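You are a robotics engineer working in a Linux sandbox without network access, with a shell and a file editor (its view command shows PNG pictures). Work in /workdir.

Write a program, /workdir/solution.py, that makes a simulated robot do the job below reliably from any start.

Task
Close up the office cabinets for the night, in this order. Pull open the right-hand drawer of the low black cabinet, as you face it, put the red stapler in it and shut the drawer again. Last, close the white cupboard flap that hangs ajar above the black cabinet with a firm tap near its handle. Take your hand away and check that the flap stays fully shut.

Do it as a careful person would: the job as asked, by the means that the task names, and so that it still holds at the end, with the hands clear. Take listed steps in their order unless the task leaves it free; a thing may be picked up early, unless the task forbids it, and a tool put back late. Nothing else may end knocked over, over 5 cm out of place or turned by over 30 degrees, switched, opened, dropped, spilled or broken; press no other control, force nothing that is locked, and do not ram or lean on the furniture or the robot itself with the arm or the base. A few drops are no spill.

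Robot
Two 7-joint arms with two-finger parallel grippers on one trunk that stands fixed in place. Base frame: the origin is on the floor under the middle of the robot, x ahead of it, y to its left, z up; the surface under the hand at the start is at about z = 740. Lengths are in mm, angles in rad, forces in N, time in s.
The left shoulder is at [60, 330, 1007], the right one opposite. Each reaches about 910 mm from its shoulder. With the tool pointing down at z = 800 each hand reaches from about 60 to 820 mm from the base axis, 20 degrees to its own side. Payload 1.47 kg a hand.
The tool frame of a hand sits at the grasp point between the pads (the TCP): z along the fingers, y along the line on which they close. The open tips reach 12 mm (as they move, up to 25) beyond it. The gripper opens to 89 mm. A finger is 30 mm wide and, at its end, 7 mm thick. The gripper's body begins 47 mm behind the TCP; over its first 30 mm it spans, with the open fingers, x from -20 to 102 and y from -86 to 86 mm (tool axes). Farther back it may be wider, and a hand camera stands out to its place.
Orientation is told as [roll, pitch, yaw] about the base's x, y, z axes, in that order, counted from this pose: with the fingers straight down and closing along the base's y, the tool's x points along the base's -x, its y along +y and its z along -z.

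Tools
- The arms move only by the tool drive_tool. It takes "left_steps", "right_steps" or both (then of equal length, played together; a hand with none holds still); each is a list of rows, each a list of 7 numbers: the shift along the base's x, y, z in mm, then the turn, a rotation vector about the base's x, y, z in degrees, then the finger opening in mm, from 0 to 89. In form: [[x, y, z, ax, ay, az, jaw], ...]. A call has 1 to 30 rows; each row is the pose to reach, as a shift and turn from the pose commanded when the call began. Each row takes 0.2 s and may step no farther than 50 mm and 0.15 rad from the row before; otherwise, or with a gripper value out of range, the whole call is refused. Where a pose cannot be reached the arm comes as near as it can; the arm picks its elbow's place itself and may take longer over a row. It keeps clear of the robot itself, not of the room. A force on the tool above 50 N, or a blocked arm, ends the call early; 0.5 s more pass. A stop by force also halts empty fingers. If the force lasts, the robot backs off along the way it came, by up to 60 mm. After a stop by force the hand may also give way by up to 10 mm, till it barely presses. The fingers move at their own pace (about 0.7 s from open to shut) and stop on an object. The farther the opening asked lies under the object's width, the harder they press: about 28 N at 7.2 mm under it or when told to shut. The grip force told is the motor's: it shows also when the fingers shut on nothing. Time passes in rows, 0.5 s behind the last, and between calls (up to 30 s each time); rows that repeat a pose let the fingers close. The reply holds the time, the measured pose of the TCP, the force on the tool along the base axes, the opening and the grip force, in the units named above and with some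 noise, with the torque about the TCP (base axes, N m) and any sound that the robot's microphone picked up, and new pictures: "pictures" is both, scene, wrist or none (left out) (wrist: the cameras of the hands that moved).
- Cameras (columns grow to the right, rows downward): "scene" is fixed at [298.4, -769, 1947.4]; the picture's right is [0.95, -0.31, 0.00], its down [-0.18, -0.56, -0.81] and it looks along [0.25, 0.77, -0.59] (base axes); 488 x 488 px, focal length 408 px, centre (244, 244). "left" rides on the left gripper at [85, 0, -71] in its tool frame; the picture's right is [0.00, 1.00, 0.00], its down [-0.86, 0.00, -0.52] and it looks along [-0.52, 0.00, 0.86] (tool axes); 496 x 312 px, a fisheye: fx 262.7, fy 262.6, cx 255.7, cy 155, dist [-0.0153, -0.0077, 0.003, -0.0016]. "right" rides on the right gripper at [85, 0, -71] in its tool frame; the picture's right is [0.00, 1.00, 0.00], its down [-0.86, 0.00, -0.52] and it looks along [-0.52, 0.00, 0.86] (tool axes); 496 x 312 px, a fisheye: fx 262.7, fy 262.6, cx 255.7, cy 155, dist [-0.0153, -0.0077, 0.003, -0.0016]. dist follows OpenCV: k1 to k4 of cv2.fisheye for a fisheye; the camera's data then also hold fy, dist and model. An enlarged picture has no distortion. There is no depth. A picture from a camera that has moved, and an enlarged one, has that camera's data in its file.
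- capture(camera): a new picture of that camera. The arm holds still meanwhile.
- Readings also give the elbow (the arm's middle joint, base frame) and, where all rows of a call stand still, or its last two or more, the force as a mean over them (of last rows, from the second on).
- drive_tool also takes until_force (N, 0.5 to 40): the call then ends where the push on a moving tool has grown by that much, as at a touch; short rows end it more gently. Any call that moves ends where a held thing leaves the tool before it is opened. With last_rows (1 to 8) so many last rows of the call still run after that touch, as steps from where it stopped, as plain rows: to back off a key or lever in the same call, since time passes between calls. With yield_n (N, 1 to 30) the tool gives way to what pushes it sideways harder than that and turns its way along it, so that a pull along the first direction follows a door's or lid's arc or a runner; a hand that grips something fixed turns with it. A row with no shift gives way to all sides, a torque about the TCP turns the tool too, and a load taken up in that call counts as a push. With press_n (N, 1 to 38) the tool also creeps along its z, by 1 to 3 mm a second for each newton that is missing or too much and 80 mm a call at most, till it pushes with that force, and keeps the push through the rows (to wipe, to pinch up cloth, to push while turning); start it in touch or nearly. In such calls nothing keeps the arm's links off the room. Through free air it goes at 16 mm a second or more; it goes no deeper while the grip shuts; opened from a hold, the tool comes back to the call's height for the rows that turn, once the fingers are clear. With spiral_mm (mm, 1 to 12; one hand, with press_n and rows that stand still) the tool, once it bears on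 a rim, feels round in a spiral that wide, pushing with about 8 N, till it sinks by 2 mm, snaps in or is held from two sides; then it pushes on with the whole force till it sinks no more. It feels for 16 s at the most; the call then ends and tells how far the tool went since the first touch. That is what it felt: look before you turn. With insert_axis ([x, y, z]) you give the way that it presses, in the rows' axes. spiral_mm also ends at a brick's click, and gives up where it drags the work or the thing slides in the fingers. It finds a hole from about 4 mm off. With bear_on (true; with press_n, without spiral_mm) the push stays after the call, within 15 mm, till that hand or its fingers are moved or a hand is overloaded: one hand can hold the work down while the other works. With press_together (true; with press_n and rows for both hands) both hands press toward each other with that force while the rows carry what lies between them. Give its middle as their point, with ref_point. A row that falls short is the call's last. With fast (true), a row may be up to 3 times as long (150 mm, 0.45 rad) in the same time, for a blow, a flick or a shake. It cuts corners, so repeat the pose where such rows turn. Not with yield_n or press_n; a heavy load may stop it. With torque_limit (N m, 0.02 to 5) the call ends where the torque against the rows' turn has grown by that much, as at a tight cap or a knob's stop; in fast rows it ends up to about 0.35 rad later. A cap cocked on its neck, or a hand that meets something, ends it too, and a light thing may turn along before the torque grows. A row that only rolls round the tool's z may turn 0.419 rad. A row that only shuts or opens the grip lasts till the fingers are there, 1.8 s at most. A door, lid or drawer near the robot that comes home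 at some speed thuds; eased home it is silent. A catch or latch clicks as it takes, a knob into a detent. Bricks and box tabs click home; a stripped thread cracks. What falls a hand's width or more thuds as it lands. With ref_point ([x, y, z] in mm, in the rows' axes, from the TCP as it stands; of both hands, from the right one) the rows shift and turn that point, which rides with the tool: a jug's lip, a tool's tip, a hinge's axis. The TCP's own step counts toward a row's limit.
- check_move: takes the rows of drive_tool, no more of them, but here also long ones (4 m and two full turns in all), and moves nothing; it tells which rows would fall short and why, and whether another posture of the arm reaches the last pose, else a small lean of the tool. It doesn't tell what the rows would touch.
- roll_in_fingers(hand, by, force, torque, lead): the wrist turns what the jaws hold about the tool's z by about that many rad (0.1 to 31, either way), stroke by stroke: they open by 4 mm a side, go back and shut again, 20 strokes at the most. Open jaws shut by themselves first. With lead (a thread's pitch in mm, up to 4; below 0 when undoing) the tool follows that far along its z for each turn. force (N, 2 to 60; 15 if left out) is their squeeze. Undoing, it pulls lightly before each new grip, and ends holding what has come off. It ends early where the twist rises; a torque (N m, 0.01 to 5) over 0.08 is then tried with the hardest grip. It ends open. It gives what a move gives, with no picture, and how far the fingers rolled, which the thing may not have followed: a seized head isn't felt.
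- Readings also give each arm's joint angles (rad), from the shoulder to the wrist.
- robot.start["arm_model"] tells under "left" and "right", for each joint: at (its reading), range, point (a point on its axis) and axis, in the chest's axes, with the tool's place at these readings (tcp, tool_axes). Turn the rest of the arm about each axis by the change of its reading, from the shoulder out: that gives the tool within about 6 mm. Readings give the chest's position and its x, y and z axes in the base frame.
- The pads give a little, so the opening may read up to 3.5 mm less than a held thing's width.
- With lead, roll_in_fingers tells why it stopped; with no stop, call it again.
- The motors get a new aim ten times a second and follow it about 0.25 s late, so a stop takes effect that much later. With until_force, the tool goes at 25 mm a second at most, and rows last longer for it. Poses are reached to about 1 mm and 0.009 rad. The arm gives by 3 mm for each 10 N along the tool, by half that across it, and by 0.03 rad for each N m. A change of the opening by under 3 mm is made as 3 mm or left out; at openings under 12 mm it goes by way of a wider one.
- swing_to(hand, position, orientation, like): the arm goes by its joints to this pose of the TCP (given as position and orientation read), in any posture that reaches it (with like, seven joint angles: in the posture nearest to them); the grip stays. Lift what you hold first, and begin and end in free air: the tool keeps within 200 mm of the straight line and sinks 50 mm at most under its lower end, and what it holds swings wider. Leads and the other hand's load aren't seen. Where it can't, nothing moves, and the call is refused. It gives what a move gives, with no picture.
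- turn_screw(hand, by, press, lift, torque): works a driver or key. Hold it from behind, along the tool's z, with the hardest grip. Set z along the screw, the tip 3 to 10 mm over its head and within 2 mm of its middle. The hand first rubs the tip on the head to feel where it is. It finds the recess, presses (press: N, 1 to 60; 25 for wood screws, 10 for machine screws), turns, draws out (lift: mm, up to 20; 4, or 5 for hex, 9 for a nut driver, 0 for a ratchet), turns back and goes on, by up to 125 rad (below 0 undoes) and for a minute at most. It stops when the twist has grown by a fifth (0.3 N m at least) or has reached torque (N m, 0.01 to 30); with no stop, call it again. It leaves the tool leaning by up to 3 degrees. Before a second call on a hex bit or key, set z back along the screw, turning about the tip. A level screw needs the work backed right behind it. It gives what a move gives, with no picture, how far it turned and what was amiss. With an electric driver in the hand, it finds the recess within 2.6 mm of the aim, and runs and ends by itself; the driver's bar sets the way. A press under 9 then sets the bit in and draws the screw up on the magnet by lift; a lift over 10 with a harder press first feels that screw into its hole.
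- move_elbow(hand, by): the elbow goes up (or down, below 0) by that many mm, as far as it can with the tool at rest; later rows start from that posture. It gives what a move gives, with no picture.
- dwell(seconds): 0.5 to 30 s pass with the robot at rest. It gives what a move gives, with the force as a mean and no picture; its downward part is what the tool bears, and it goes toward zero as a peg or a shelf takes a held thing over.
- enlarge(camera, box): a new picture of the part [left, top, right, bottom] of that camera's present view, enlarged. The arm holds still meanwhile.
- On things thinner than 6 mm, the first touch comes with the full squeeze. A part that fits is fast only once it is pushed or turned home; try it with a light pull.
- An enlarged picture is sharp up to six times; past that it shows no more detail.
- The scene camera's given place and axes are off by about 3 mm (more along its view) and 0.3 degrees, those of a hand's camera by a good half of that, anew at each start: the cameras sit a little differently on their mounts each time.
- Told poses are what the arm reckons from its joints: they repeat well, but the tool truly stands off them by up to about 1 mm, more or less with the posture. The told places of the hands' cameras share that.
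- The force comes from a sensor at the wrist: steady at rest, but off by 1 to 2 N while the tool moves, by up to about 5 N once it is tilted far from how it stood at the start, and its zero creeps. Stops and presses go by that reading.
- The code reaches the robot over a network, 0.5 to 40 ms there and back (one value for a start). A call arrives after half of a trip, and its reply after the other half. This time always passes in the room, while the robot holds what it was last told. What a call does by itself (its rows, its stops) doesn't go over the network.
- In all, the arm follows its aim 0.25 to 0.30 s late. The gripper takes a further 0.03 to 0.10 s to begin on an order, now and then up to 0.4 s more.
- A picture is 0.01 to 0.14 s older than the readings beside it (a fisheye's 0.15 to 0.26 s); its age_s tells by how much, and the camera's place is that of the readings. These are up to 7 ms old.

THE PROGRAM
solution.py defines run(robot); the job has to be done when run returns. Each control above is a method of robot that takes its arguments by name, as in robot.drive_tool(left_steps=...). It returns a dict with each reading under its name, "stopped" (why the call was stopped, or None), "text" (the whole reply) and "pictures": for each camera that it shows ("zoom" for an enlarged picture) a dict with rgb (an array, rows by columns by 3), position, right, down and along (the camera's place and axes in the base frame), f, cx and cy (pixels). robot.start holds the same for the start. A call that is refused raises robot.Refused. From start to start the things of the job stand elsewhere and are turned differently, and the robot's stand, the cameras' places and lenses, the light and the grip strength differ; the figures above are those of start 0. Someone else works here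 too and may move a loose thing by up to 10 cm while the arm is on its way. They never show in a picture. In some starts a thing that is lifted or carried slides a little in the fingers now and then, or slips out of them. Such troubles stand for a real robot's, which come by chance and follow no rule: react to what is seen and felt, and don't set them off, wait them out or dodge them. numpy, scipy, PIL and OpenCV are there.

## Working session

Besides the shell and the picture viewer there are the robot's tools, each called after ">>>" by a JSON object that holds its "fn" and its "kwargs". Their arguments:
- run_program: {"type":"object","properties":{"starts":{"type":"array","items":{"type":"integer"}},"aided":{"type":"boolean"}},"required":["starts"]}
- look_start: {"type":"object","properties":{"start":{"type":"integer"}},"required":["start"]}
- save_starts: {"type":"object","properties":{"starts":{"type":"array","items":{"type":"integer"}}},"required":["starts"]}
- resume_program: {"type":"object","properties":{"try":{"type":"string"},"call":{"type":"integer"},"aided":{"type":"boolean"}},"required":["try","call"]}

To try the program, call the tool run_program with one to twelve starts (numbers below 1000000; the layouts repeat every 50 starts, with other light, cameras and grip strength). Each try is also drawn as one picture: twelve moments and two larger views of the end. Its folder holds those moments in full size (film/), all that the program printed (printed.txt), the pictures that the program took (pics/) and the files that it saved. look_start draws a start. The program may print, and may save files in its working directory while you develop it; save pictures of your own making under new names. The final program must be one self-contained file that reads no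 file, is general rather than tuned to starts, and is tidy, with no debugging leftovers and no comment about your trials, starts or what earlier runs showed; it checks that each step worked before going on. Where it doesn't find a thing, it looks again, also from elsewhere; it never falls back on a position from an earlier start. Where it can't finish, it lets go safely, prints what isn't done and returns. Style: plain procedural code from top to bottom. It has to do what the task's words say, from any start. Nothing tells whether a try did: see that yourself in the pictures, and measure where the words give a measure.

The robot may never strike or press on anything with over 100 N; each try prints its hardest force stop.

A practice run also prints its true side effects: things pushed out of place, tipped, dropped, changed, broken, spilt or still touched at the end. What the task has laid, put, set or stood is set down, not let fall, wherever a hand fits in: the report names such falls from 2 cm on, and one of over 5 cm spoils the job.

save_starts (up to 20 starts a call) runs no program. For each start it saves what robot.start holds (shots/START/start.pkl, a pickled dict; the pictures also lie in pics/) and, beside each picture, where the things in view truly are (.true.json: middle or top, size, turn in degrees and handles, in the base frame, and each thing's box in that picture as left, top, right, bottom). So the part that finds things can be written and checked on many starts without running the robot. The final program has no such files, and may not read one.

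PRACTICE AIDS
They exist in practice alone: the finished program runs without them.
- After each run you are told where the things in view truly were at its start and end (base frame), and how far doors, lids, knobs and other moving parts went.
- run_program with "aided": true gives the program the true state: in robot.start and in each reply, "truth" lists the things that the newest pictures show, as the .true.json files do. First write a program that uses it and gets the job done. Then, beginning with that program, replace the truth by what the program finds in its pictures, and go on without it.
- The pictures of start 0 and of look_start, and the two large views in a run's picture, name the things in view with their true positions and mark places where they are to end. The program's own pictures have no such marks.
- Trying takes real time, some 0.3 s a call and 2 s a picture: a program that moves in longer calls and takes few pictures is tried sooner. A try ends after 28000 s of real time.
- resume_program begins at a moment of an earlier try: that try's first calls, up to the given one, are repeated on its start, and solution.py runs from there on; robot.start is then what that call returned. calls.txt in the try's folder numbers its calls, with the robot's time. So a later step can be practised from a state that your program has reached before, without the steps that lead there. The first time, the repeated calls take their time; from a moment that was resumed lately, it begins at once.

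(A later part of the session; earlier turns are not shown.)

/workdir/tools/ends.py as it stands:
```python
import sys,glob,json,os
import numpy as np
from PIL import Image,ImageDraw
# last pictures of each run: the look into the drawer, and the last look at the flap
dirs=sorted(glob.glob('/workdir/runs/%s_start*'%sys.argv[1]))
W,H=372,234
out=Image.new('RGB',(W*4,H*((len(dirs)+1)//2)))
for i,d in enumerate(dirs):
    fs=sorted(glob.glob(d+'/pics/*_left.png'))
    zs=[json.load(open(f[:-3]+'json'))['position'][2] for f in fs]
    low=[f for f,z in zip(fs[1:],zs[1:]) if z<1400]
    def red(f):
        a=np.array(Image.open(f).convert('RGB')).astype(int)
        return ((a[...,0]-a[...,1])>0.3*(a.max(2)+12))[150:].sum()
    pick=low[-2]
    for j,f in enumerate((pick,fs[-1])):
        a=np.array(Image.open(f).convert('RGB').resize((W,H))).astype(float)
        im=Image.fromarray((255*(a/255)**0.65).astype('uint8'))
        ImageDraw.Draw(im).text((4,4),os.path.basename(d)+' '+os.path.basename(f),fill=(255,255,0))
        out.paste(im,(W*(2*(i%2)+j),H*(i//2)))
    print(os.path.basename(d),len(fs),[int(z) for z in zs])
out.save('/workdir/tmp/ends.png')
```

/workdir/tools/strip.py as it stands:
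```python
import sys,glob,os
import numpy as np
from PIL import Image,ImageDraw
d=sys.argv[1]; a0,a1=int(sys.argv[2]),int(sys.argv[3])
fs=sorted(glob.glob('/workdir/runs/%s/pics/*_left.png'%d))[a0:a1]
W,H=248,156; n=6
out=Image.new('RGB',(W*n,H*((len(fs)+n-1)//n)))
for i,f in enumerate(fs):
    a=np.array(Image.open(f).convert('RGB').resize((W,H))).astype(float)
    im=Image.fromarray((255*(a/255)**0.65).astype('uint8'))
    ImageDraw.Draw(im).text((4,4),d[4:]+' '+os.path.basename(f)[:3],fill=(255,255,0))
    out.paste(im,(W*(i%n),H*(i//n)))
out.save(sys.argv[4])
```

View /workdir/tmp/ends.png

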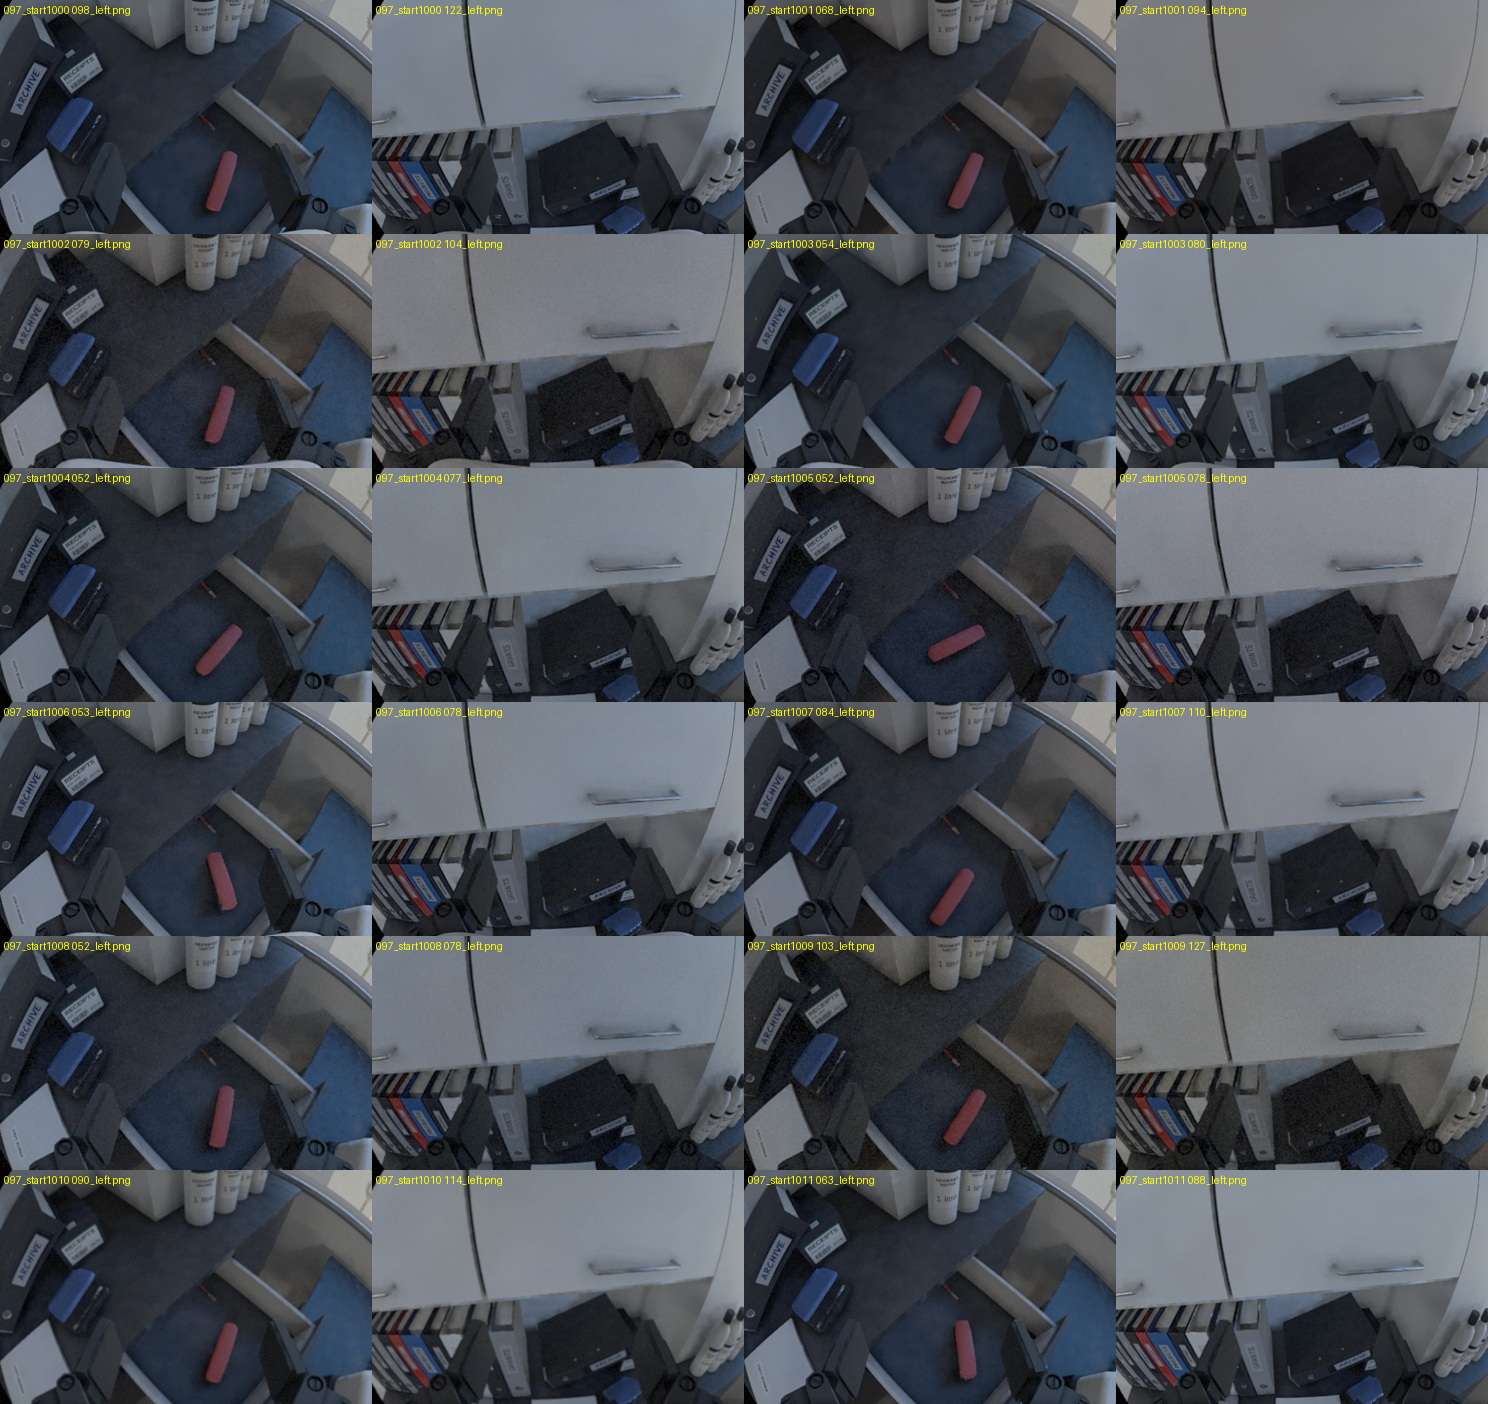

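>>> {"fn": "run_program", "kwargs": {"starts": [1012,1013,1014,1015,1016,1017,1018,1019,1020,1021,1022,1023]}}

```text
start 1012: the program ran to its end; ended at 169 s after 104 calls; force stops 0; side effects: none; picture: runs/098_start1012/film.png
truly, at the start (base frame, mm): right base drawer middle [864.0, 174.0, 841.0], slid to 0.0 (shut 0.0, open 374.0); stapler middle [841.0, 66.0, 971.0], turned 66.0 degrees; right cupboard flap middle [687.0, 285.0, 1580.0], turned to 20.0 degrees (shut 0.0, open 85.0); price list middle [544.0, 375.0, 959.0], turned 39.0 degrees; colour meter middle [442.0, -397.0, 855.0], turned -105.0 degrees; service log middle [283.0, 636.0, 961.0], turned 45.0 degrees; hole punch lever middle [710.0, 252.0, 1013.0], turned to -0.0 degrees (shut 0.0, open 16.0)
truly, at the end (base frame, mm): right base drawer middle [864.0, 174.0, 841.0], slid to -0.0 (shut 0.0, open 374.0); right cupboard flap middle [737.0, 336.0, 1571.0], turned to -0.0 degrees (shut 0.0, open 85.0); mains cable spool middle [417.0, -785.0, 925.0], turned -135.0 degrees
truly, parts that move: right base drawer slides from 0 (shut) to 374 (open) mm: 0 at the start, 0 to 296.5 on the way, -0 at the end; right cupboard flap turns from 0 (shut) to 85 (open) degrees: 20 at the start, -0 to 20 on the way, -0 at the end; hole punch lever turns from 0 (shut) to 16 (open) degrees: -0 at the start, -0 to -0 on the way, -0 at the end; stapler arm turns from 0 (shut) to 9 (open) degrees: -0 at the start, -0 to 1.3 on the way, -0 at the end; middle base drawer slides from 0 (shut) to 374 (open) mm: 0 at the start, 0 to 0 on the way, 0 at the end; right base door turns from 0 (shut) to 100 (open) degrees: 0 at the start, 0 to 0 on the way, 0 at the end
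Done: the stapler is in the shut drawer, and the flap stays shut.

start 1013: the program ran to its end; ended at 200 s after 124 calls; force stops 0; side effects: none; picture: runs/098_start1013/film.png
truly, at the start (base frame, mm): right base drawer middle [438.0, 734.0, 841.0], slid to 0.0 (shut 0.0, open 374.0); stapler middle [438.0, 740.0, 971.0], turned -2.0 degrees; right cupboard flap middle [234.0, 688.0, 1580.0], turned to 20.0 degrees (shut 0.0, open 85.0); hole punch lever middle [274.0, 680.0, 1013.0], turned to -0.0 degrees (shut 0.0, open 16.0)
truly, at the end (base frame, mm): right base drawer middle [438.0, 734.0, 841.0], slid to -0.0 (shut 0.0, open 374.0); right cupboard flap middle [234.0, 759.0, 1571.0], turned to 0.0 degrees (shut 0.0, open 85.0)
truly, parts that move: right base drawer slides from 0 (shut) to 374 (open) mm: 0 at the start, 0 to 298.7 on the way, -0 at the end; right cupboard flap turns from 0 (shut) to 85 (open) degrees: 20 at the start, 0 to 20 on the way, 0 at the end; hole punch lever turns from 0 (shut) to 16 (open) degrees: -0 at the start, -0 to -0 on the way, -0 at the end; stapler arm turns from 0 (shut) to 9 (open) degrees: -0 at the start, -0 to 0.3 on the way, -0 at the end; middle base drawer slides from 0 (shut) to 374 (open) mm: 0 at the start, 0 to 0 on the way, 0 at the end; right base door turns from 0 (shut) to 100 (open) degrees: 0 at the start, 0 to 0 on the way, 0 at the end
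Done: the stapler is in the shut drawer, and the flap stays shut.

start 1014: the program ran to its end; ended at 194 s after 125 calls; force stops 1, the hardest at 50 N; side effects: none; picture: runs/098_start1014/film.png
truly, at the start (base frame, mm): right base drawer middle [864.0, 174.0, 841.0], slid to 0.0 (shut 0.0, open 374.0); stapler middle [822.0, 82.0, 971.0], turned -69.0 degrees; right cupboard flap middle [687.0, 285.0, 1580.0], turned to 20.0 degrees (shut 0.0, open 85.0); price list middle [544.0, 375.0, 959.0], turned 39.0 degrees; colour meter middle [442.0, -397.0, 855.0], turned -105.0 degrees; service log middle [283.0, 636.0, 961.0], turned 45.0 degrees; hole punch lever middle [710.0, 252.0, 1013.0], turned to -0.0 degrees (shut 0.0, open 16.0)
truly, at the end (base frame, mm): right base drawer middle [864.0, 174.0, 841.0], slid to -0.0 (shut 0.0, open 374.0); right cupboard flap middle [737.0, 336.0, 1571.0], turned to 0.0 degrees (shut 0.0, open 85.0); mains cable spool middle [417.0, -785.0, 925.0], turned -135.0 degrees
truly, parts that move: right base drawer slides from 0 (shut) to 374 (open) mm: 0 at the start, 0 to 297.3 on the way, -0 at the end; right cupboard flap turns from 0 (shut) to 85 (open) degrees: 20 at the start, 0 to 20 on the way, 0 at the end; hole punch lever turns from 0 (shut) to 16 (open) degrees: -0 at the start, -0 to -0 on the way, -0 at the end; stapler arm turns from 0 (shut) to 9 (open) degrees: -0 at the start, -0 to 0.4 on the way, -0 at the end; middle base drawer slides from 0 (shut) to 374 (open) mm: 0 at the start, 0 to 0 on the way, 0 at the end; right base door turns from 0 (shut) to 100 (open) degrees: 0 at the start, 0 to 0 on the way, 0 at the end
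Done: the stapler is in the shut drawer, and the flap stays shut.

start 1015: the program ran to its end; ended at 151 s after 87 calls; force stops 0; side effects: none; picture: runs/098_start1015/film.png
truly, at the start (base frame, mm): right base drawer middle [864.0, 174.0, 841.0], slid to 0.0 (shut 0.0, open 374.0); stapler middle [868.0, 101.0, 971.0], turned 145.0 degrees; right cupboard flap middle [687.0, 285.0, 1580.0], turned to 20.0 degrees (shut 0.0, open 85.0); price list middle [544.0, 375.0, 959.0], turned 39.0 degrees; colour meter middle [442.0, -397.0, 855.0], turned -105.0 degrees; service log middle [283.0, 636.0, 961.0], turned 45.0 degrees; hole punch lever middle [710.0, 252.0, 1013.0], turned to -0.0 degrees (shut 0.0, open 16.0)
truly, at the end (base frame, mm): right base drawer middle [864.0, 174.0, 841.0], slid to 0.0 (shut 0.0, open 374.0); right cupboard flap middle [737.0, 336.0, 1571.0], turned to 0.0 degrees (shut 0.0, open 85.0); mains cable spool middle [417.0, -785.0, 925.0], turned -135.0 degrees
truly, parts that move: right base drawer slides from 0 (shut) to 374 (open) mm: 0 at the start, 0 to 296.7 on the way, 0 at the end; right cupboard flap turns from 0 (shut) to 85 (open) degrees: 20 at the start, 0 to 20 on the way, 0 at the end; hole punch lever turns from 0 (shut) to 16 (open) degrees: -0 at the start, -0 to -0 on the way, -0 at the end; stapler arm turns from 0 (shut) to 9 (open) degrees: -0 at the start, -0 to 0.4 on the way, -0 at the end; middle base drawer slides from 0 (shut) to 374 (open) mm: 0 at the start, 0 to 0 on the way, 0 at the end; right base door turns from 0 (shut) to 100 (open) degrees: 0 at the start, 0 to 0 on the way, 0 at the end
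Done: the stapler is in the shut drawer, and the flap stays shut.

start 1016: the program ran to its end; ended at 119 s after 61 calls; force stops 0; side effects: none; picture: runs/098_start1016/film.png
truly, at the start (base frame, mm): right base drawer middle [864.0, 174.0, 841.0], slid to 0.0 (shut 0.0, open 374.0); stapler middle [800.0, 43.0, 971.0], turned 142.0 degrees; right cupboard flap middle [687.0, 285.0, 1580.0], turned to 20.0 degrees (shut 0.0, open 85.0); price list middle [544.0, 375.0, 959.0], turned 39.0 degrees; colour meter middle [442.0, -397.0, 855.0], turned -105.0 degrees; service log middle [283.0, 636.0, 961.0], turned 45.0 degrees; hole punch lever middle [710.0, 252.0, 1013.0], turned to -0.0 degrees (shut 0.0, open 16.0)
truly, at the end (base frame, mm): right base drawer middle [864.0, 174.0, 841.0], slid to -0.0 (shut 0.0, open 374.0); right cupboard flap middle [737.0, 336.0, 1571.0], turned to -0.0 degrees (shut 0.0, open 85.0); mains cable spool middle [417.0, -785.0, 925.0], turned -135.0 degrees
truly, parts that move: right base drawer slides from 0 (shut) to 374 (open) mm: 0 at the start, 0 to 296.6 on the way, -0 at the end; right cupboard flap turns from 0 (shut) to 85 (open) degrees: 20 at the start, -0 to 20 on the way, -0 at the end; hole punch lever turns from 0 (shut) to 16 (open) degrees: -0 at the start, -0 to -0 on the way, -0 at the end; stapler arm turns from 0 (shut) to 9 (open) degrees: -0 at the start, -0 to -0 on the way, -0 at the end; middle base drawer slides from 0 (shut) to 374 (open) mm: 0 at the start, 0 to 0 on the way, 0 at the end; right base door turns from 0 (shut) to 100 (open) degrees: 0 at the start, 0 to 0 on the way, 0 at the end
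Done: the stapler is in the shut drawer, and the flap stays shut.

start 1017: the program ran to its end; ended at 123 s after 63 calls; force stops 0; side effects: none; picture: runs/098_start1017/film.png
truly, at the start (base frame, mm): right base drawer middle [438.0, 734.0, 841.0], slid to 0.0 (shut 0.0, open 374.0); stapler middle [451.0, 603.0, 971.0], turned -15.0 degrees; right cupboard flap middle [234.0, 688.0, 1580.0], turned to 20.0 degrees (shut 0.0, open 85.0); stapler arm middle [452.0, 603.0, 996.0], turned to -0.0 degrees (shut 0.0, open 9.0); hole punch lever middle [274.0, 680.0, 1013.0], turned to -0.0 degrees (shut 0.0, open 16.0)
truly, at the end (base frame, mm): right base drawer middle [438.0, 734.0, 841.0], slid to 0.1 (shut 0.0, open 374.0); right cupboard flap middle [234.0, 759.0, 1571.0], turned to -0.0 degrees (shut 0.0, open 85.0)
truly, parts that move: right base drawer slides from 0 (shut) to 374 (open) mm: 0 at the start, 0 to 299.8 on the way, 0.1 at the end; right cupboard flap turns from 0 (shut) to 85 (open) degrees: 20 at the start, -0 to 20 on the way, -0 at the end; stapler arm turns from 0 (shut) to 9 (open) degrees: -0 at the start, -0 to -0 on the way, -0 at the end; hole punch lever turns from 0 (shut) to 16 (open) degrees: -0 at the start, -0 to -0 on the way, -0 at the end; middle base drawer slides from 0 (shut) to 374 (open) mm: 0 at the start, 0 to 0 on the way, 0 at the end; right base door turns from 0 (shut) to 100 (open) degrees: 0 at the start, 0 to 0 on the way, 0 at the end
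Done: the stapler is in the shut drawer, and the flap stays shut.

start 1018: the program ran to its end; ended at 179 s after 109 calls; force stops 0; side effects: none; picture: runs/098_start1018/film.png
truly, at the start (base frame, mm): right base drawer middle [864.0, 174.0, 841.0], slid to 0.0 (shut 0.0, open 374.0); stapler middle [849.0, 156.0, 971.0], turned -20.0 degrees; right cupboard flap middle [687.0, 285.0, 1580.0], turned to 20.0 degrees (shut 0.0, open 85.0); price list middle [544.0, 375.0, 959.0], turned 39.0 degrees; colour meter middle [442.0, -397.0, 855.0], turned -105.0 degrees; service log middle [283.0, 636.0, 961.0], turned 45.0 degrees; hole punch lever middle [710.0, 252.0, 1013.0], turned to -0.0 degrees (shut 0.0, open 16.0)
truly, at the end (base frame, mm): right base drawer middle [864.0, 174.0, 841.0], slid to 0.0 (shut 0.0, open 374.0); right cupboard flap middle [737.0, 335.0, 1571.0], turned to 0.1 degrees (shut 0.0, open 85.0); mains cable spool middle [417.0, -785.0, 925.0], turned -135.0 degrees
truly, parts that move: right base drawer slides from 0 (shut) to 374 (open) mm: 0 at the start, 0 to 297 on the way, 0 at the end; right cupboard flap turns from 0 (shut) to 85 (open) degrees: 20 at the start, 0.1 to 20 on the way, 0.1 at the end; hole punch lever turns from 0 (shut) to 16 (open) degrees: -0 at the start, -0 to -0 on the way, -0 at the end; stapler arm turns from 0 (shut) to 9 (open) degrees: -0 at the start, -0 to 4.3 on the way, -0 at the end; middle base drawer slides from 0 (shut) to 374 (open) mm: 0 at the start, 0 to 0 on the way, 0 at the end; right base door turns from 0 (shut) to 100 (open) degrees: 0 at the start, 0 to 0 on the way, 0 at the end
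Done: the stapler is in the shut drawer, and the flap stays shut.

start 1019: the program ran to its end; ended at 158 s after 87 calls; force stops 0; side effects: none; picture: runs/098_start1019/film.png
truly, at the start (base frame, mm): right base drawer middle [864.0, 174.0, 841.0], slid to 0.0 (shut 0.0, open 374.0); stapler middle [844.0, 88.0, 971.0], turned -108.0 degrees; right cupboard flap middle [687.0, 285.0, 1580.0], turned to 20.0 degrees (shut 0.0, open 85.0); price list middle [544.0, 375.0, 959.0], turned 39.0 degrees; colour meter middle [442.0, -397.0, 855.0], turned -105.0 degrees; service log middle [283.0, 636.0, 961.0], turned 45.0 degrees; hole punch lever middle [710.0, 252.0, 1013.0], turned to -0.0 degrees (shut 0.0, open 16.0)
truly, at the end (base frame, mm): right base drawer middle [864.0, 174.0, 841.0], slid to 0.0 (shut 0.0, open 374.0); right cupboard flap middle [737.0, 336.0, 1571.0], turned to 0.0 degrees (shut 0.0, open 85.0); mains cable spool middle [417.0, -785.0, 925.0], turned -135.0 degrees
truly, parts that move: right base drawer slides from 0 (shut) to 374 (open) mm: 0 at the start, 0 to 296.7 on the way, 0 at the end; right cupboard flap turns from 0 (shut) to 85 (open) degrees: 20 at the start, 0 to 20 on the way, 0 at the end; hole punch lever turns from 0 (shut) to 16 (open) degrees: -0 at the start, -0 to -0 on the way, -0 at the end; stapler arm turns from 0 (shut) to 9 (open) degrees: -0 at the start, -0 to 3.2 on the way, -0 at the end; middle base drawer slides from 0 (shut) to 374 (open) mm: 0 at the start, 0 to 0 on the way, 0 at the end; right base door turns from 0 (shut) to 100 (open) degrees: 0 at the start, 0 to 0 on the way, 0 at the end
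Done: the stapler is in the shut drawer, and the flap stays shut.

start 1020: the program ran to its end; ended at 122 s after 63 calls; force stops 1, the hardest at 50 N; side effects: none; picture: runs/098_start1020/film.png
truly, at the start (base frame, mm): right base drawer middle [828.0, 138.0, 841.0], slid to 0.0 (shut 0.0, open 374.0); stapler middle [783.0, 39.0, 971.0], turned -173.0 degrees; right cupboard flap middle [652.0, 250.0, 1580.0], turned to 20.0 degrees (shut 0.0, open 85.0); price list middle [509.0, 339.0, 959.0], turned 39.0 degrees; service log middle [247.0, 601.0, 961.0], turned 45.0 degrees; colour meter middle [407.0, -432.0, 855.0], turned -105.0 degrees; grants binder middle [594.0, 608.0, 1112.0], turned -45.0 degrees; leases binder middle [547.0, 655.0, 1112.0], turned -45.0 degrees; hole punch lever middle [674.0, 217.0, 1013.0], turned to -0.0 degrees (shut 0.0, open 16.0); travel binder middle [501.0, 701.0, 1112.0], turned -45.0 degrees; middle base drawer middle [516.0, 451.0, 841.0], slid to 0.0 (shut 0.0, open 374.0)
truly, at the end (base frame, mm): right base drawer middle [828.0, 138.0, 841.0], slid to -0.0 (shut 0.0, open 374.0); right cupboard flap middle [702.0, 300.0, 1571.0], turned to 0.0 degrees (shut 0.0, open 85.0); colour meter middle [407.0, -432.0, 855.0], turned -105.0 degrees; mains cable spool middle [382.0, -820.0, 925.0], turned -135.0 degrees
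truly, parts that move: right base drawer slides from 0 (shut) to 374 (open) mm: 0 at the start, 0 to 295.5 on the way, -0 at the end; right cupboard flap turns from 0 (shut) to 85 (open) degrees: 20 at the start, 0 to 20 on the way, 0 at the end; hole punch lever turns from 0 (shut) to 16 (open) degrees: -0 at the start, -0 to -0 on the way, -0 at the end; middle base drawer slides from 0 (shut) to 374 (open) mm: 0 at the start, 0 to 0 on the way, 0 at the end; stapler arm turns from 0 (shut) to 9 (open) degrees: -0 at the start, -0 to -0 on the way, -0 at the end; right base door turns from 0 (shut) to 100 (open) degrees: 0 at the start, 0 to 0 on the way, 0 at the end
Done: the stapler is in the shut drawer, and the flap stays shut.

start 1021: the program ran to its end; ended at 196 s after 123 calls; force stops 0; side effects: none; picture: runs/098_start1021/film.png
truly, at the start (base frame, mm): right base drawer middle [899.0, 138.0, 841.0], slid to 0.0 (shut 0.0, open 374.0); stapler middle [835.0, 76.0, 971.0], turned -71.0 degrees; right cupboard flap middle [722.0, 250.0, 1580.0], turned to 20.0 degrees (shut 0.0, open 85.0); price list middle [580.0, 339.0, 959.0], turned 39.0 degrees; service log middle [318.0, 601.0, 961.0], turned 45.0 degrees; colour meter middle [477.0, -432.0, 855.0], turned -105.0 degrees
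truly, at the end (base frame, mm): right base drawer middle [899.0, 138.0, 841.0], slid to 0.0 (shut 0.0, open 374.0); right cupboard flap middle [773.0, 300.0, 1571.0], turned to -0.0 degrees (shut 0.0, open 85.0)
truly, parts that move: right base drawer slides from 0 (shut) to 374 (open) mm: 0 at the start, 0 to 296.9 on the way, 0 at the end; right cupboard flap turns from 0 (shut) to 85 (open) degrees: 20 at the start, -0 to 20 on the way, -0 at the end; stapler arm turns from 0 (shut) to 9 (open) degrees: -0 at the start, -0 to 0.7 on the way, -0 at the end; hole punch lever turns from 0 (shut) to 16 (open) degrees: -0 at the start, -0 to -0 on the way, -0 at the end; middle base drawer slides from 0 (shut) to 374 (open) mm: 0 at the start, 0 to 0 on the way, 0 at the end; right base door turns from 0 (shut) to 100 (open) degrees: 0 at the start, 0 to 0 on the way, 0 at the end
Done: the stapler is in the shut drawer, and the flap stays shut.

start 1022: the program ran to its end; ended at 155 s after 86 calls; force stops 0; side effects: none; picture: runs/098_start1022/film.png
truly, at the start (base frame, mm): right base drawer middle [899.0, 138.0, 841.0], slid to 0.0 (shut 0.0, open 374.0); stapler middle [875.0, 69.0, 971.0], turned -1.0 degrees; right cupboard flap middle [722.0, 250.0, 1580.0], turned to 20.0 degrees (shut 0.0, open 85.0); price list middle [580.0, 339.0, 959.0], turned 39.0 degrees; service log middle [318.0, 601.0, 961.0], turned 45.0 degrees; colour meter middle [477.0, -432.0, 855.0], turned -105.0 degrees
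truly, at the end (base frame, mm): right base drawer middle [899.0, 138.0, 841.0], slid to 0.0 (shut 0.0, open 374.0); right cupboard flap middle [773.0, 300.0, 1571.0], turned to -0.0 degrees (shut 0.0, open 85.0)
truly, parts that move: right base drawer slides from 0 (shut) to 374 (open) mm: 0 at the start, 0 to 296.1 on the way, 0 at the end; right cupboard flap turns from 0 (shut) to 85 (open) degrees: 20 at the start, -0 to 20 on the way, -0 at the end; hole punch lever turns from 0 (shut) to 16 (open) degrees: -0 at the start, -0 to -0 on the way, -0 at the end; stapler arm turns from 0 (shut) to 9 (open) degrees: -0 at the start, -0 to 1 on the way, -0 at the end; middle base drawer slides from 0 (shut) to 374 (open) mm: 0 at the start, 0 to 0 on the way, 0 at the end; right base door turns from 0 (shut) to 100 (open) degrees: 0 at the start, 0 to 0 on the way, 0 at the end
Done: the stapler is in the shut drawer, and the flap stays shut.

start 1023: the program ran to its end; ended at 124 s after 64 calls; force stops 1, the hardest at 50 N; side effects: none; picture: runs/098_start1023/film.png
truly, at the start (base frame, mm): right base drawer middle [864.0, 174.0, 841.0], slid to 0.0 (shut 0.0, open 374.0); stapler middle [841.0, 93.0, 971.0], turned -4.0 degrees; right cupboard flap middle [687.0, 285.0, 1580.0], turned to 20.0 degrees (shut 0.0, open 85.0); price list middle [544.0, 375.0, 959.0], turned 39.0 degrees; colour meter middle [442.0, -397.0, 855.0], turned -105.0 degrees; service log middle [283.0, 636.0, 961.0], turned 45.0 degrees; hole punch lever middle [710.0, 252.0, 1013.0], turned to -0.0 degrees (shut 0.0, open 16.0)
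truly, at the end (base frame, mm): right base drawer middle [864.0, 174.0, 841.0], slid to -0.0 (shut 0.0, open 374.0); right cupboard flap middle [737.0, 336.0, 1571.0], turned to 0.0 degrees (shut 0.0, open 85.0); mains cable spool middle [417.0, -785.0, 925.0], turned -135.0 degrees
truly, parts that move: right base drawer slides from 0 (shut) to 374 (open) mm: 0 at the start, 0 to 297.6 on the way, -0 at the end; right cupboard flap turns from 0 (shut) to 85 (open) degrees: 20 at the start, 0 to 20 on the way, 0 at the end; hole punch lever turns from 0 (shut) to 16 (open) degrees: -0 at the start, -0 to -0 on the way, -0 at the end; stapler arm turns from 0 (shut) to 9 (open) degrees: -0 at the start, -0 to -0 on the way, -0 at the end; middle base drawer slides from 0 (shut) to 374 (open) mm: 0 at the start, 0 to 0 on the way, 0 at the end; right base door turns from 0 (shut) to 100 (open) degrees: 0 at the start, 0 to 0 on the way, 0 at the end
Done: the stapler is in the shut drawer, and the flap stays shut.
```

```bash
cd /workdir && python3 tools/ends.py 098 && grep -L "^Done" runs/098_*/printed.txt; grep -l slipped runs/098_*/printed.txt
```

```text
098_start1012 24 [1299, 1298, 1299, 1297, 1159, 1110, 1076, 1080, 1088, 1298, 1258, 1184, 1128, 1185, 1298, 1181, 1125, 1087, 1087, 1098, 1299, 1298, 1574, 1574]
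098_start1013 27 [1299, 1298, 1298, 1299, 1179, 1126, 1086, 1086, 1098, 1298, 1177, 1120, 1078, 1078, 1091, 1299, 1177, 1120, 1077, 1078, 1090, 1298, 1298, 1298, 1573, 1575, 1574]
098_start1014 29 [1299, 1298, 1298, 1298, 1193, 1144, 1111, 1112, 1124, 1299, 1182, 1128, 1182, 1298, 1192, 1144, 1111, 1111, 1123, 1298, 1184, 1126, 1088, 1088, 1100, 1297, 1299, 1574, 1574]
098_start1015 19 [1300, 1298, 1298, 1298, 1189, 1142, 1112, 1112, 1124, 1298, 1180, 1126, 1085, 1086, 1097, 1298, 1297, 1575, 1573]
098_start1016 13 [1299, 1298, 1297, 1298, 1181, 1127, 1087, 1087, 1098, 1297, 1298, 1574, 1574]
098_start1017 13 [1299, 1298, 1297, 1298, 1176, 1121, 1077, 1077, 1089, 1298, 1299, 1573, 1574]
098_start1018 25 [1299, 1298, 1298, 1298, 1200, 1145, 1106, 1106, 1118, 1298, 1182, 1128, 1088, 1088, 1102, 1298, 1182, 1128, 1088, 1089, 1101, 1298, 1297, 1574, 1573]
098_start1019 19 [1299, 1299, 1299, 1298, 1158, 1107, 1071, 1071, 1082, 1298, 1177, 1120, 1078, 1078, 1089, 1299, 1297, 1574, 1574]
098_start1020 13 [1299, 1298, 1298, 1298, 1181, 1125, 1086, 1087, 1100, 1298, 1298, 1575, 1573]
098_start1021 29 [1300, 1298, 1298, 1298, 1192, 1140, 1104, 1104, 1117, 1298, 1187, 1135, 1187, 1298, 1188, 1143, 1116, 1116, 1128, 1298, 1188, 1135, 1099, 1100, 1111, 1298, 1298, 1574, 1574]
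098_start1022 19 [1299, 1298, 1298, 1297, 1190, 1143, 1113, 1112, 1126, 1299, 1184, 1135, 1099, 1099, 1112, 1298, 1298, 1574, 1574]
098_start1023 13 [1299, 1299, 1298, 1299, 1188, 1135, 1100, 1100, 1112, 1298, 1298, 1575, 1574]
```

View /workdir/tmp/ends.png

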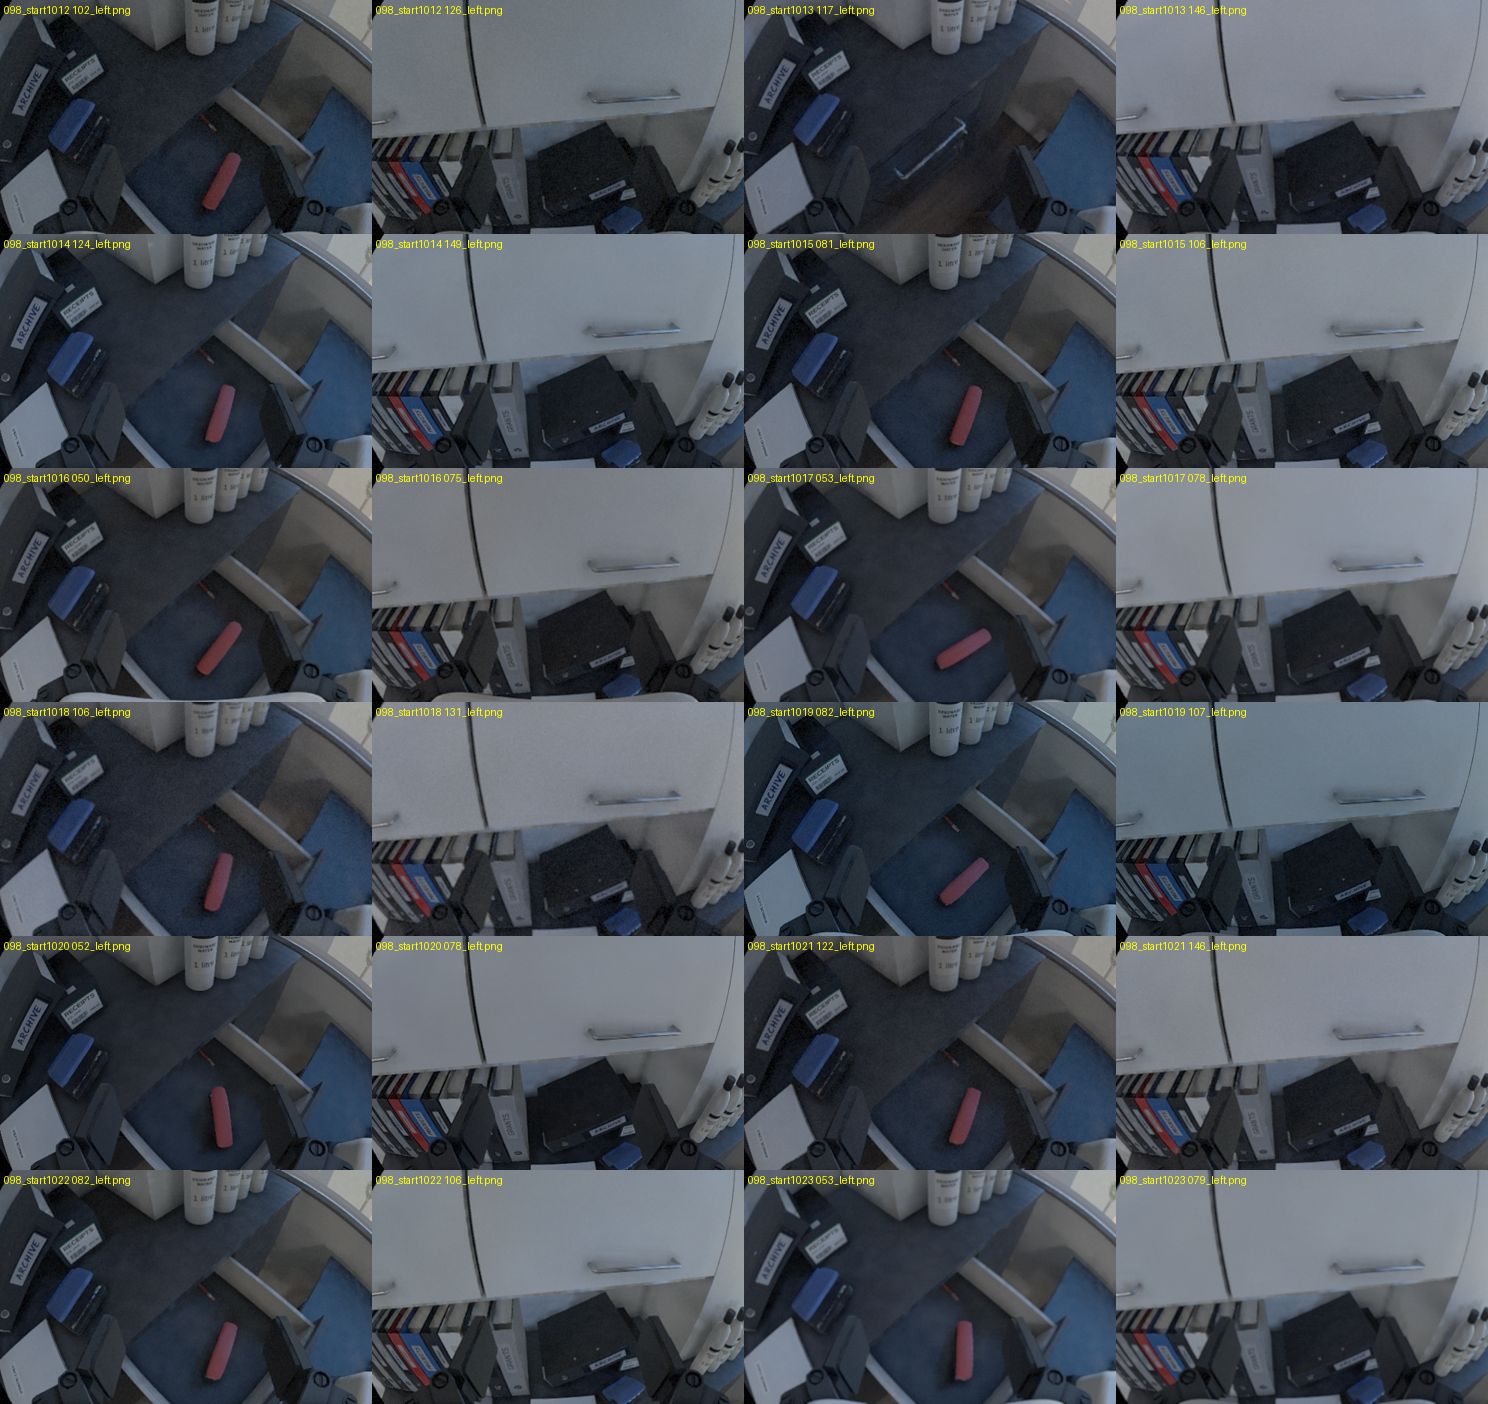

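```bash
cd /workdir && ls runs/098_start1013/pics/*.png | wc -l && python3 tools/strip.py 098_start1013 12 27 tmp/s.png
```

```text
29
```

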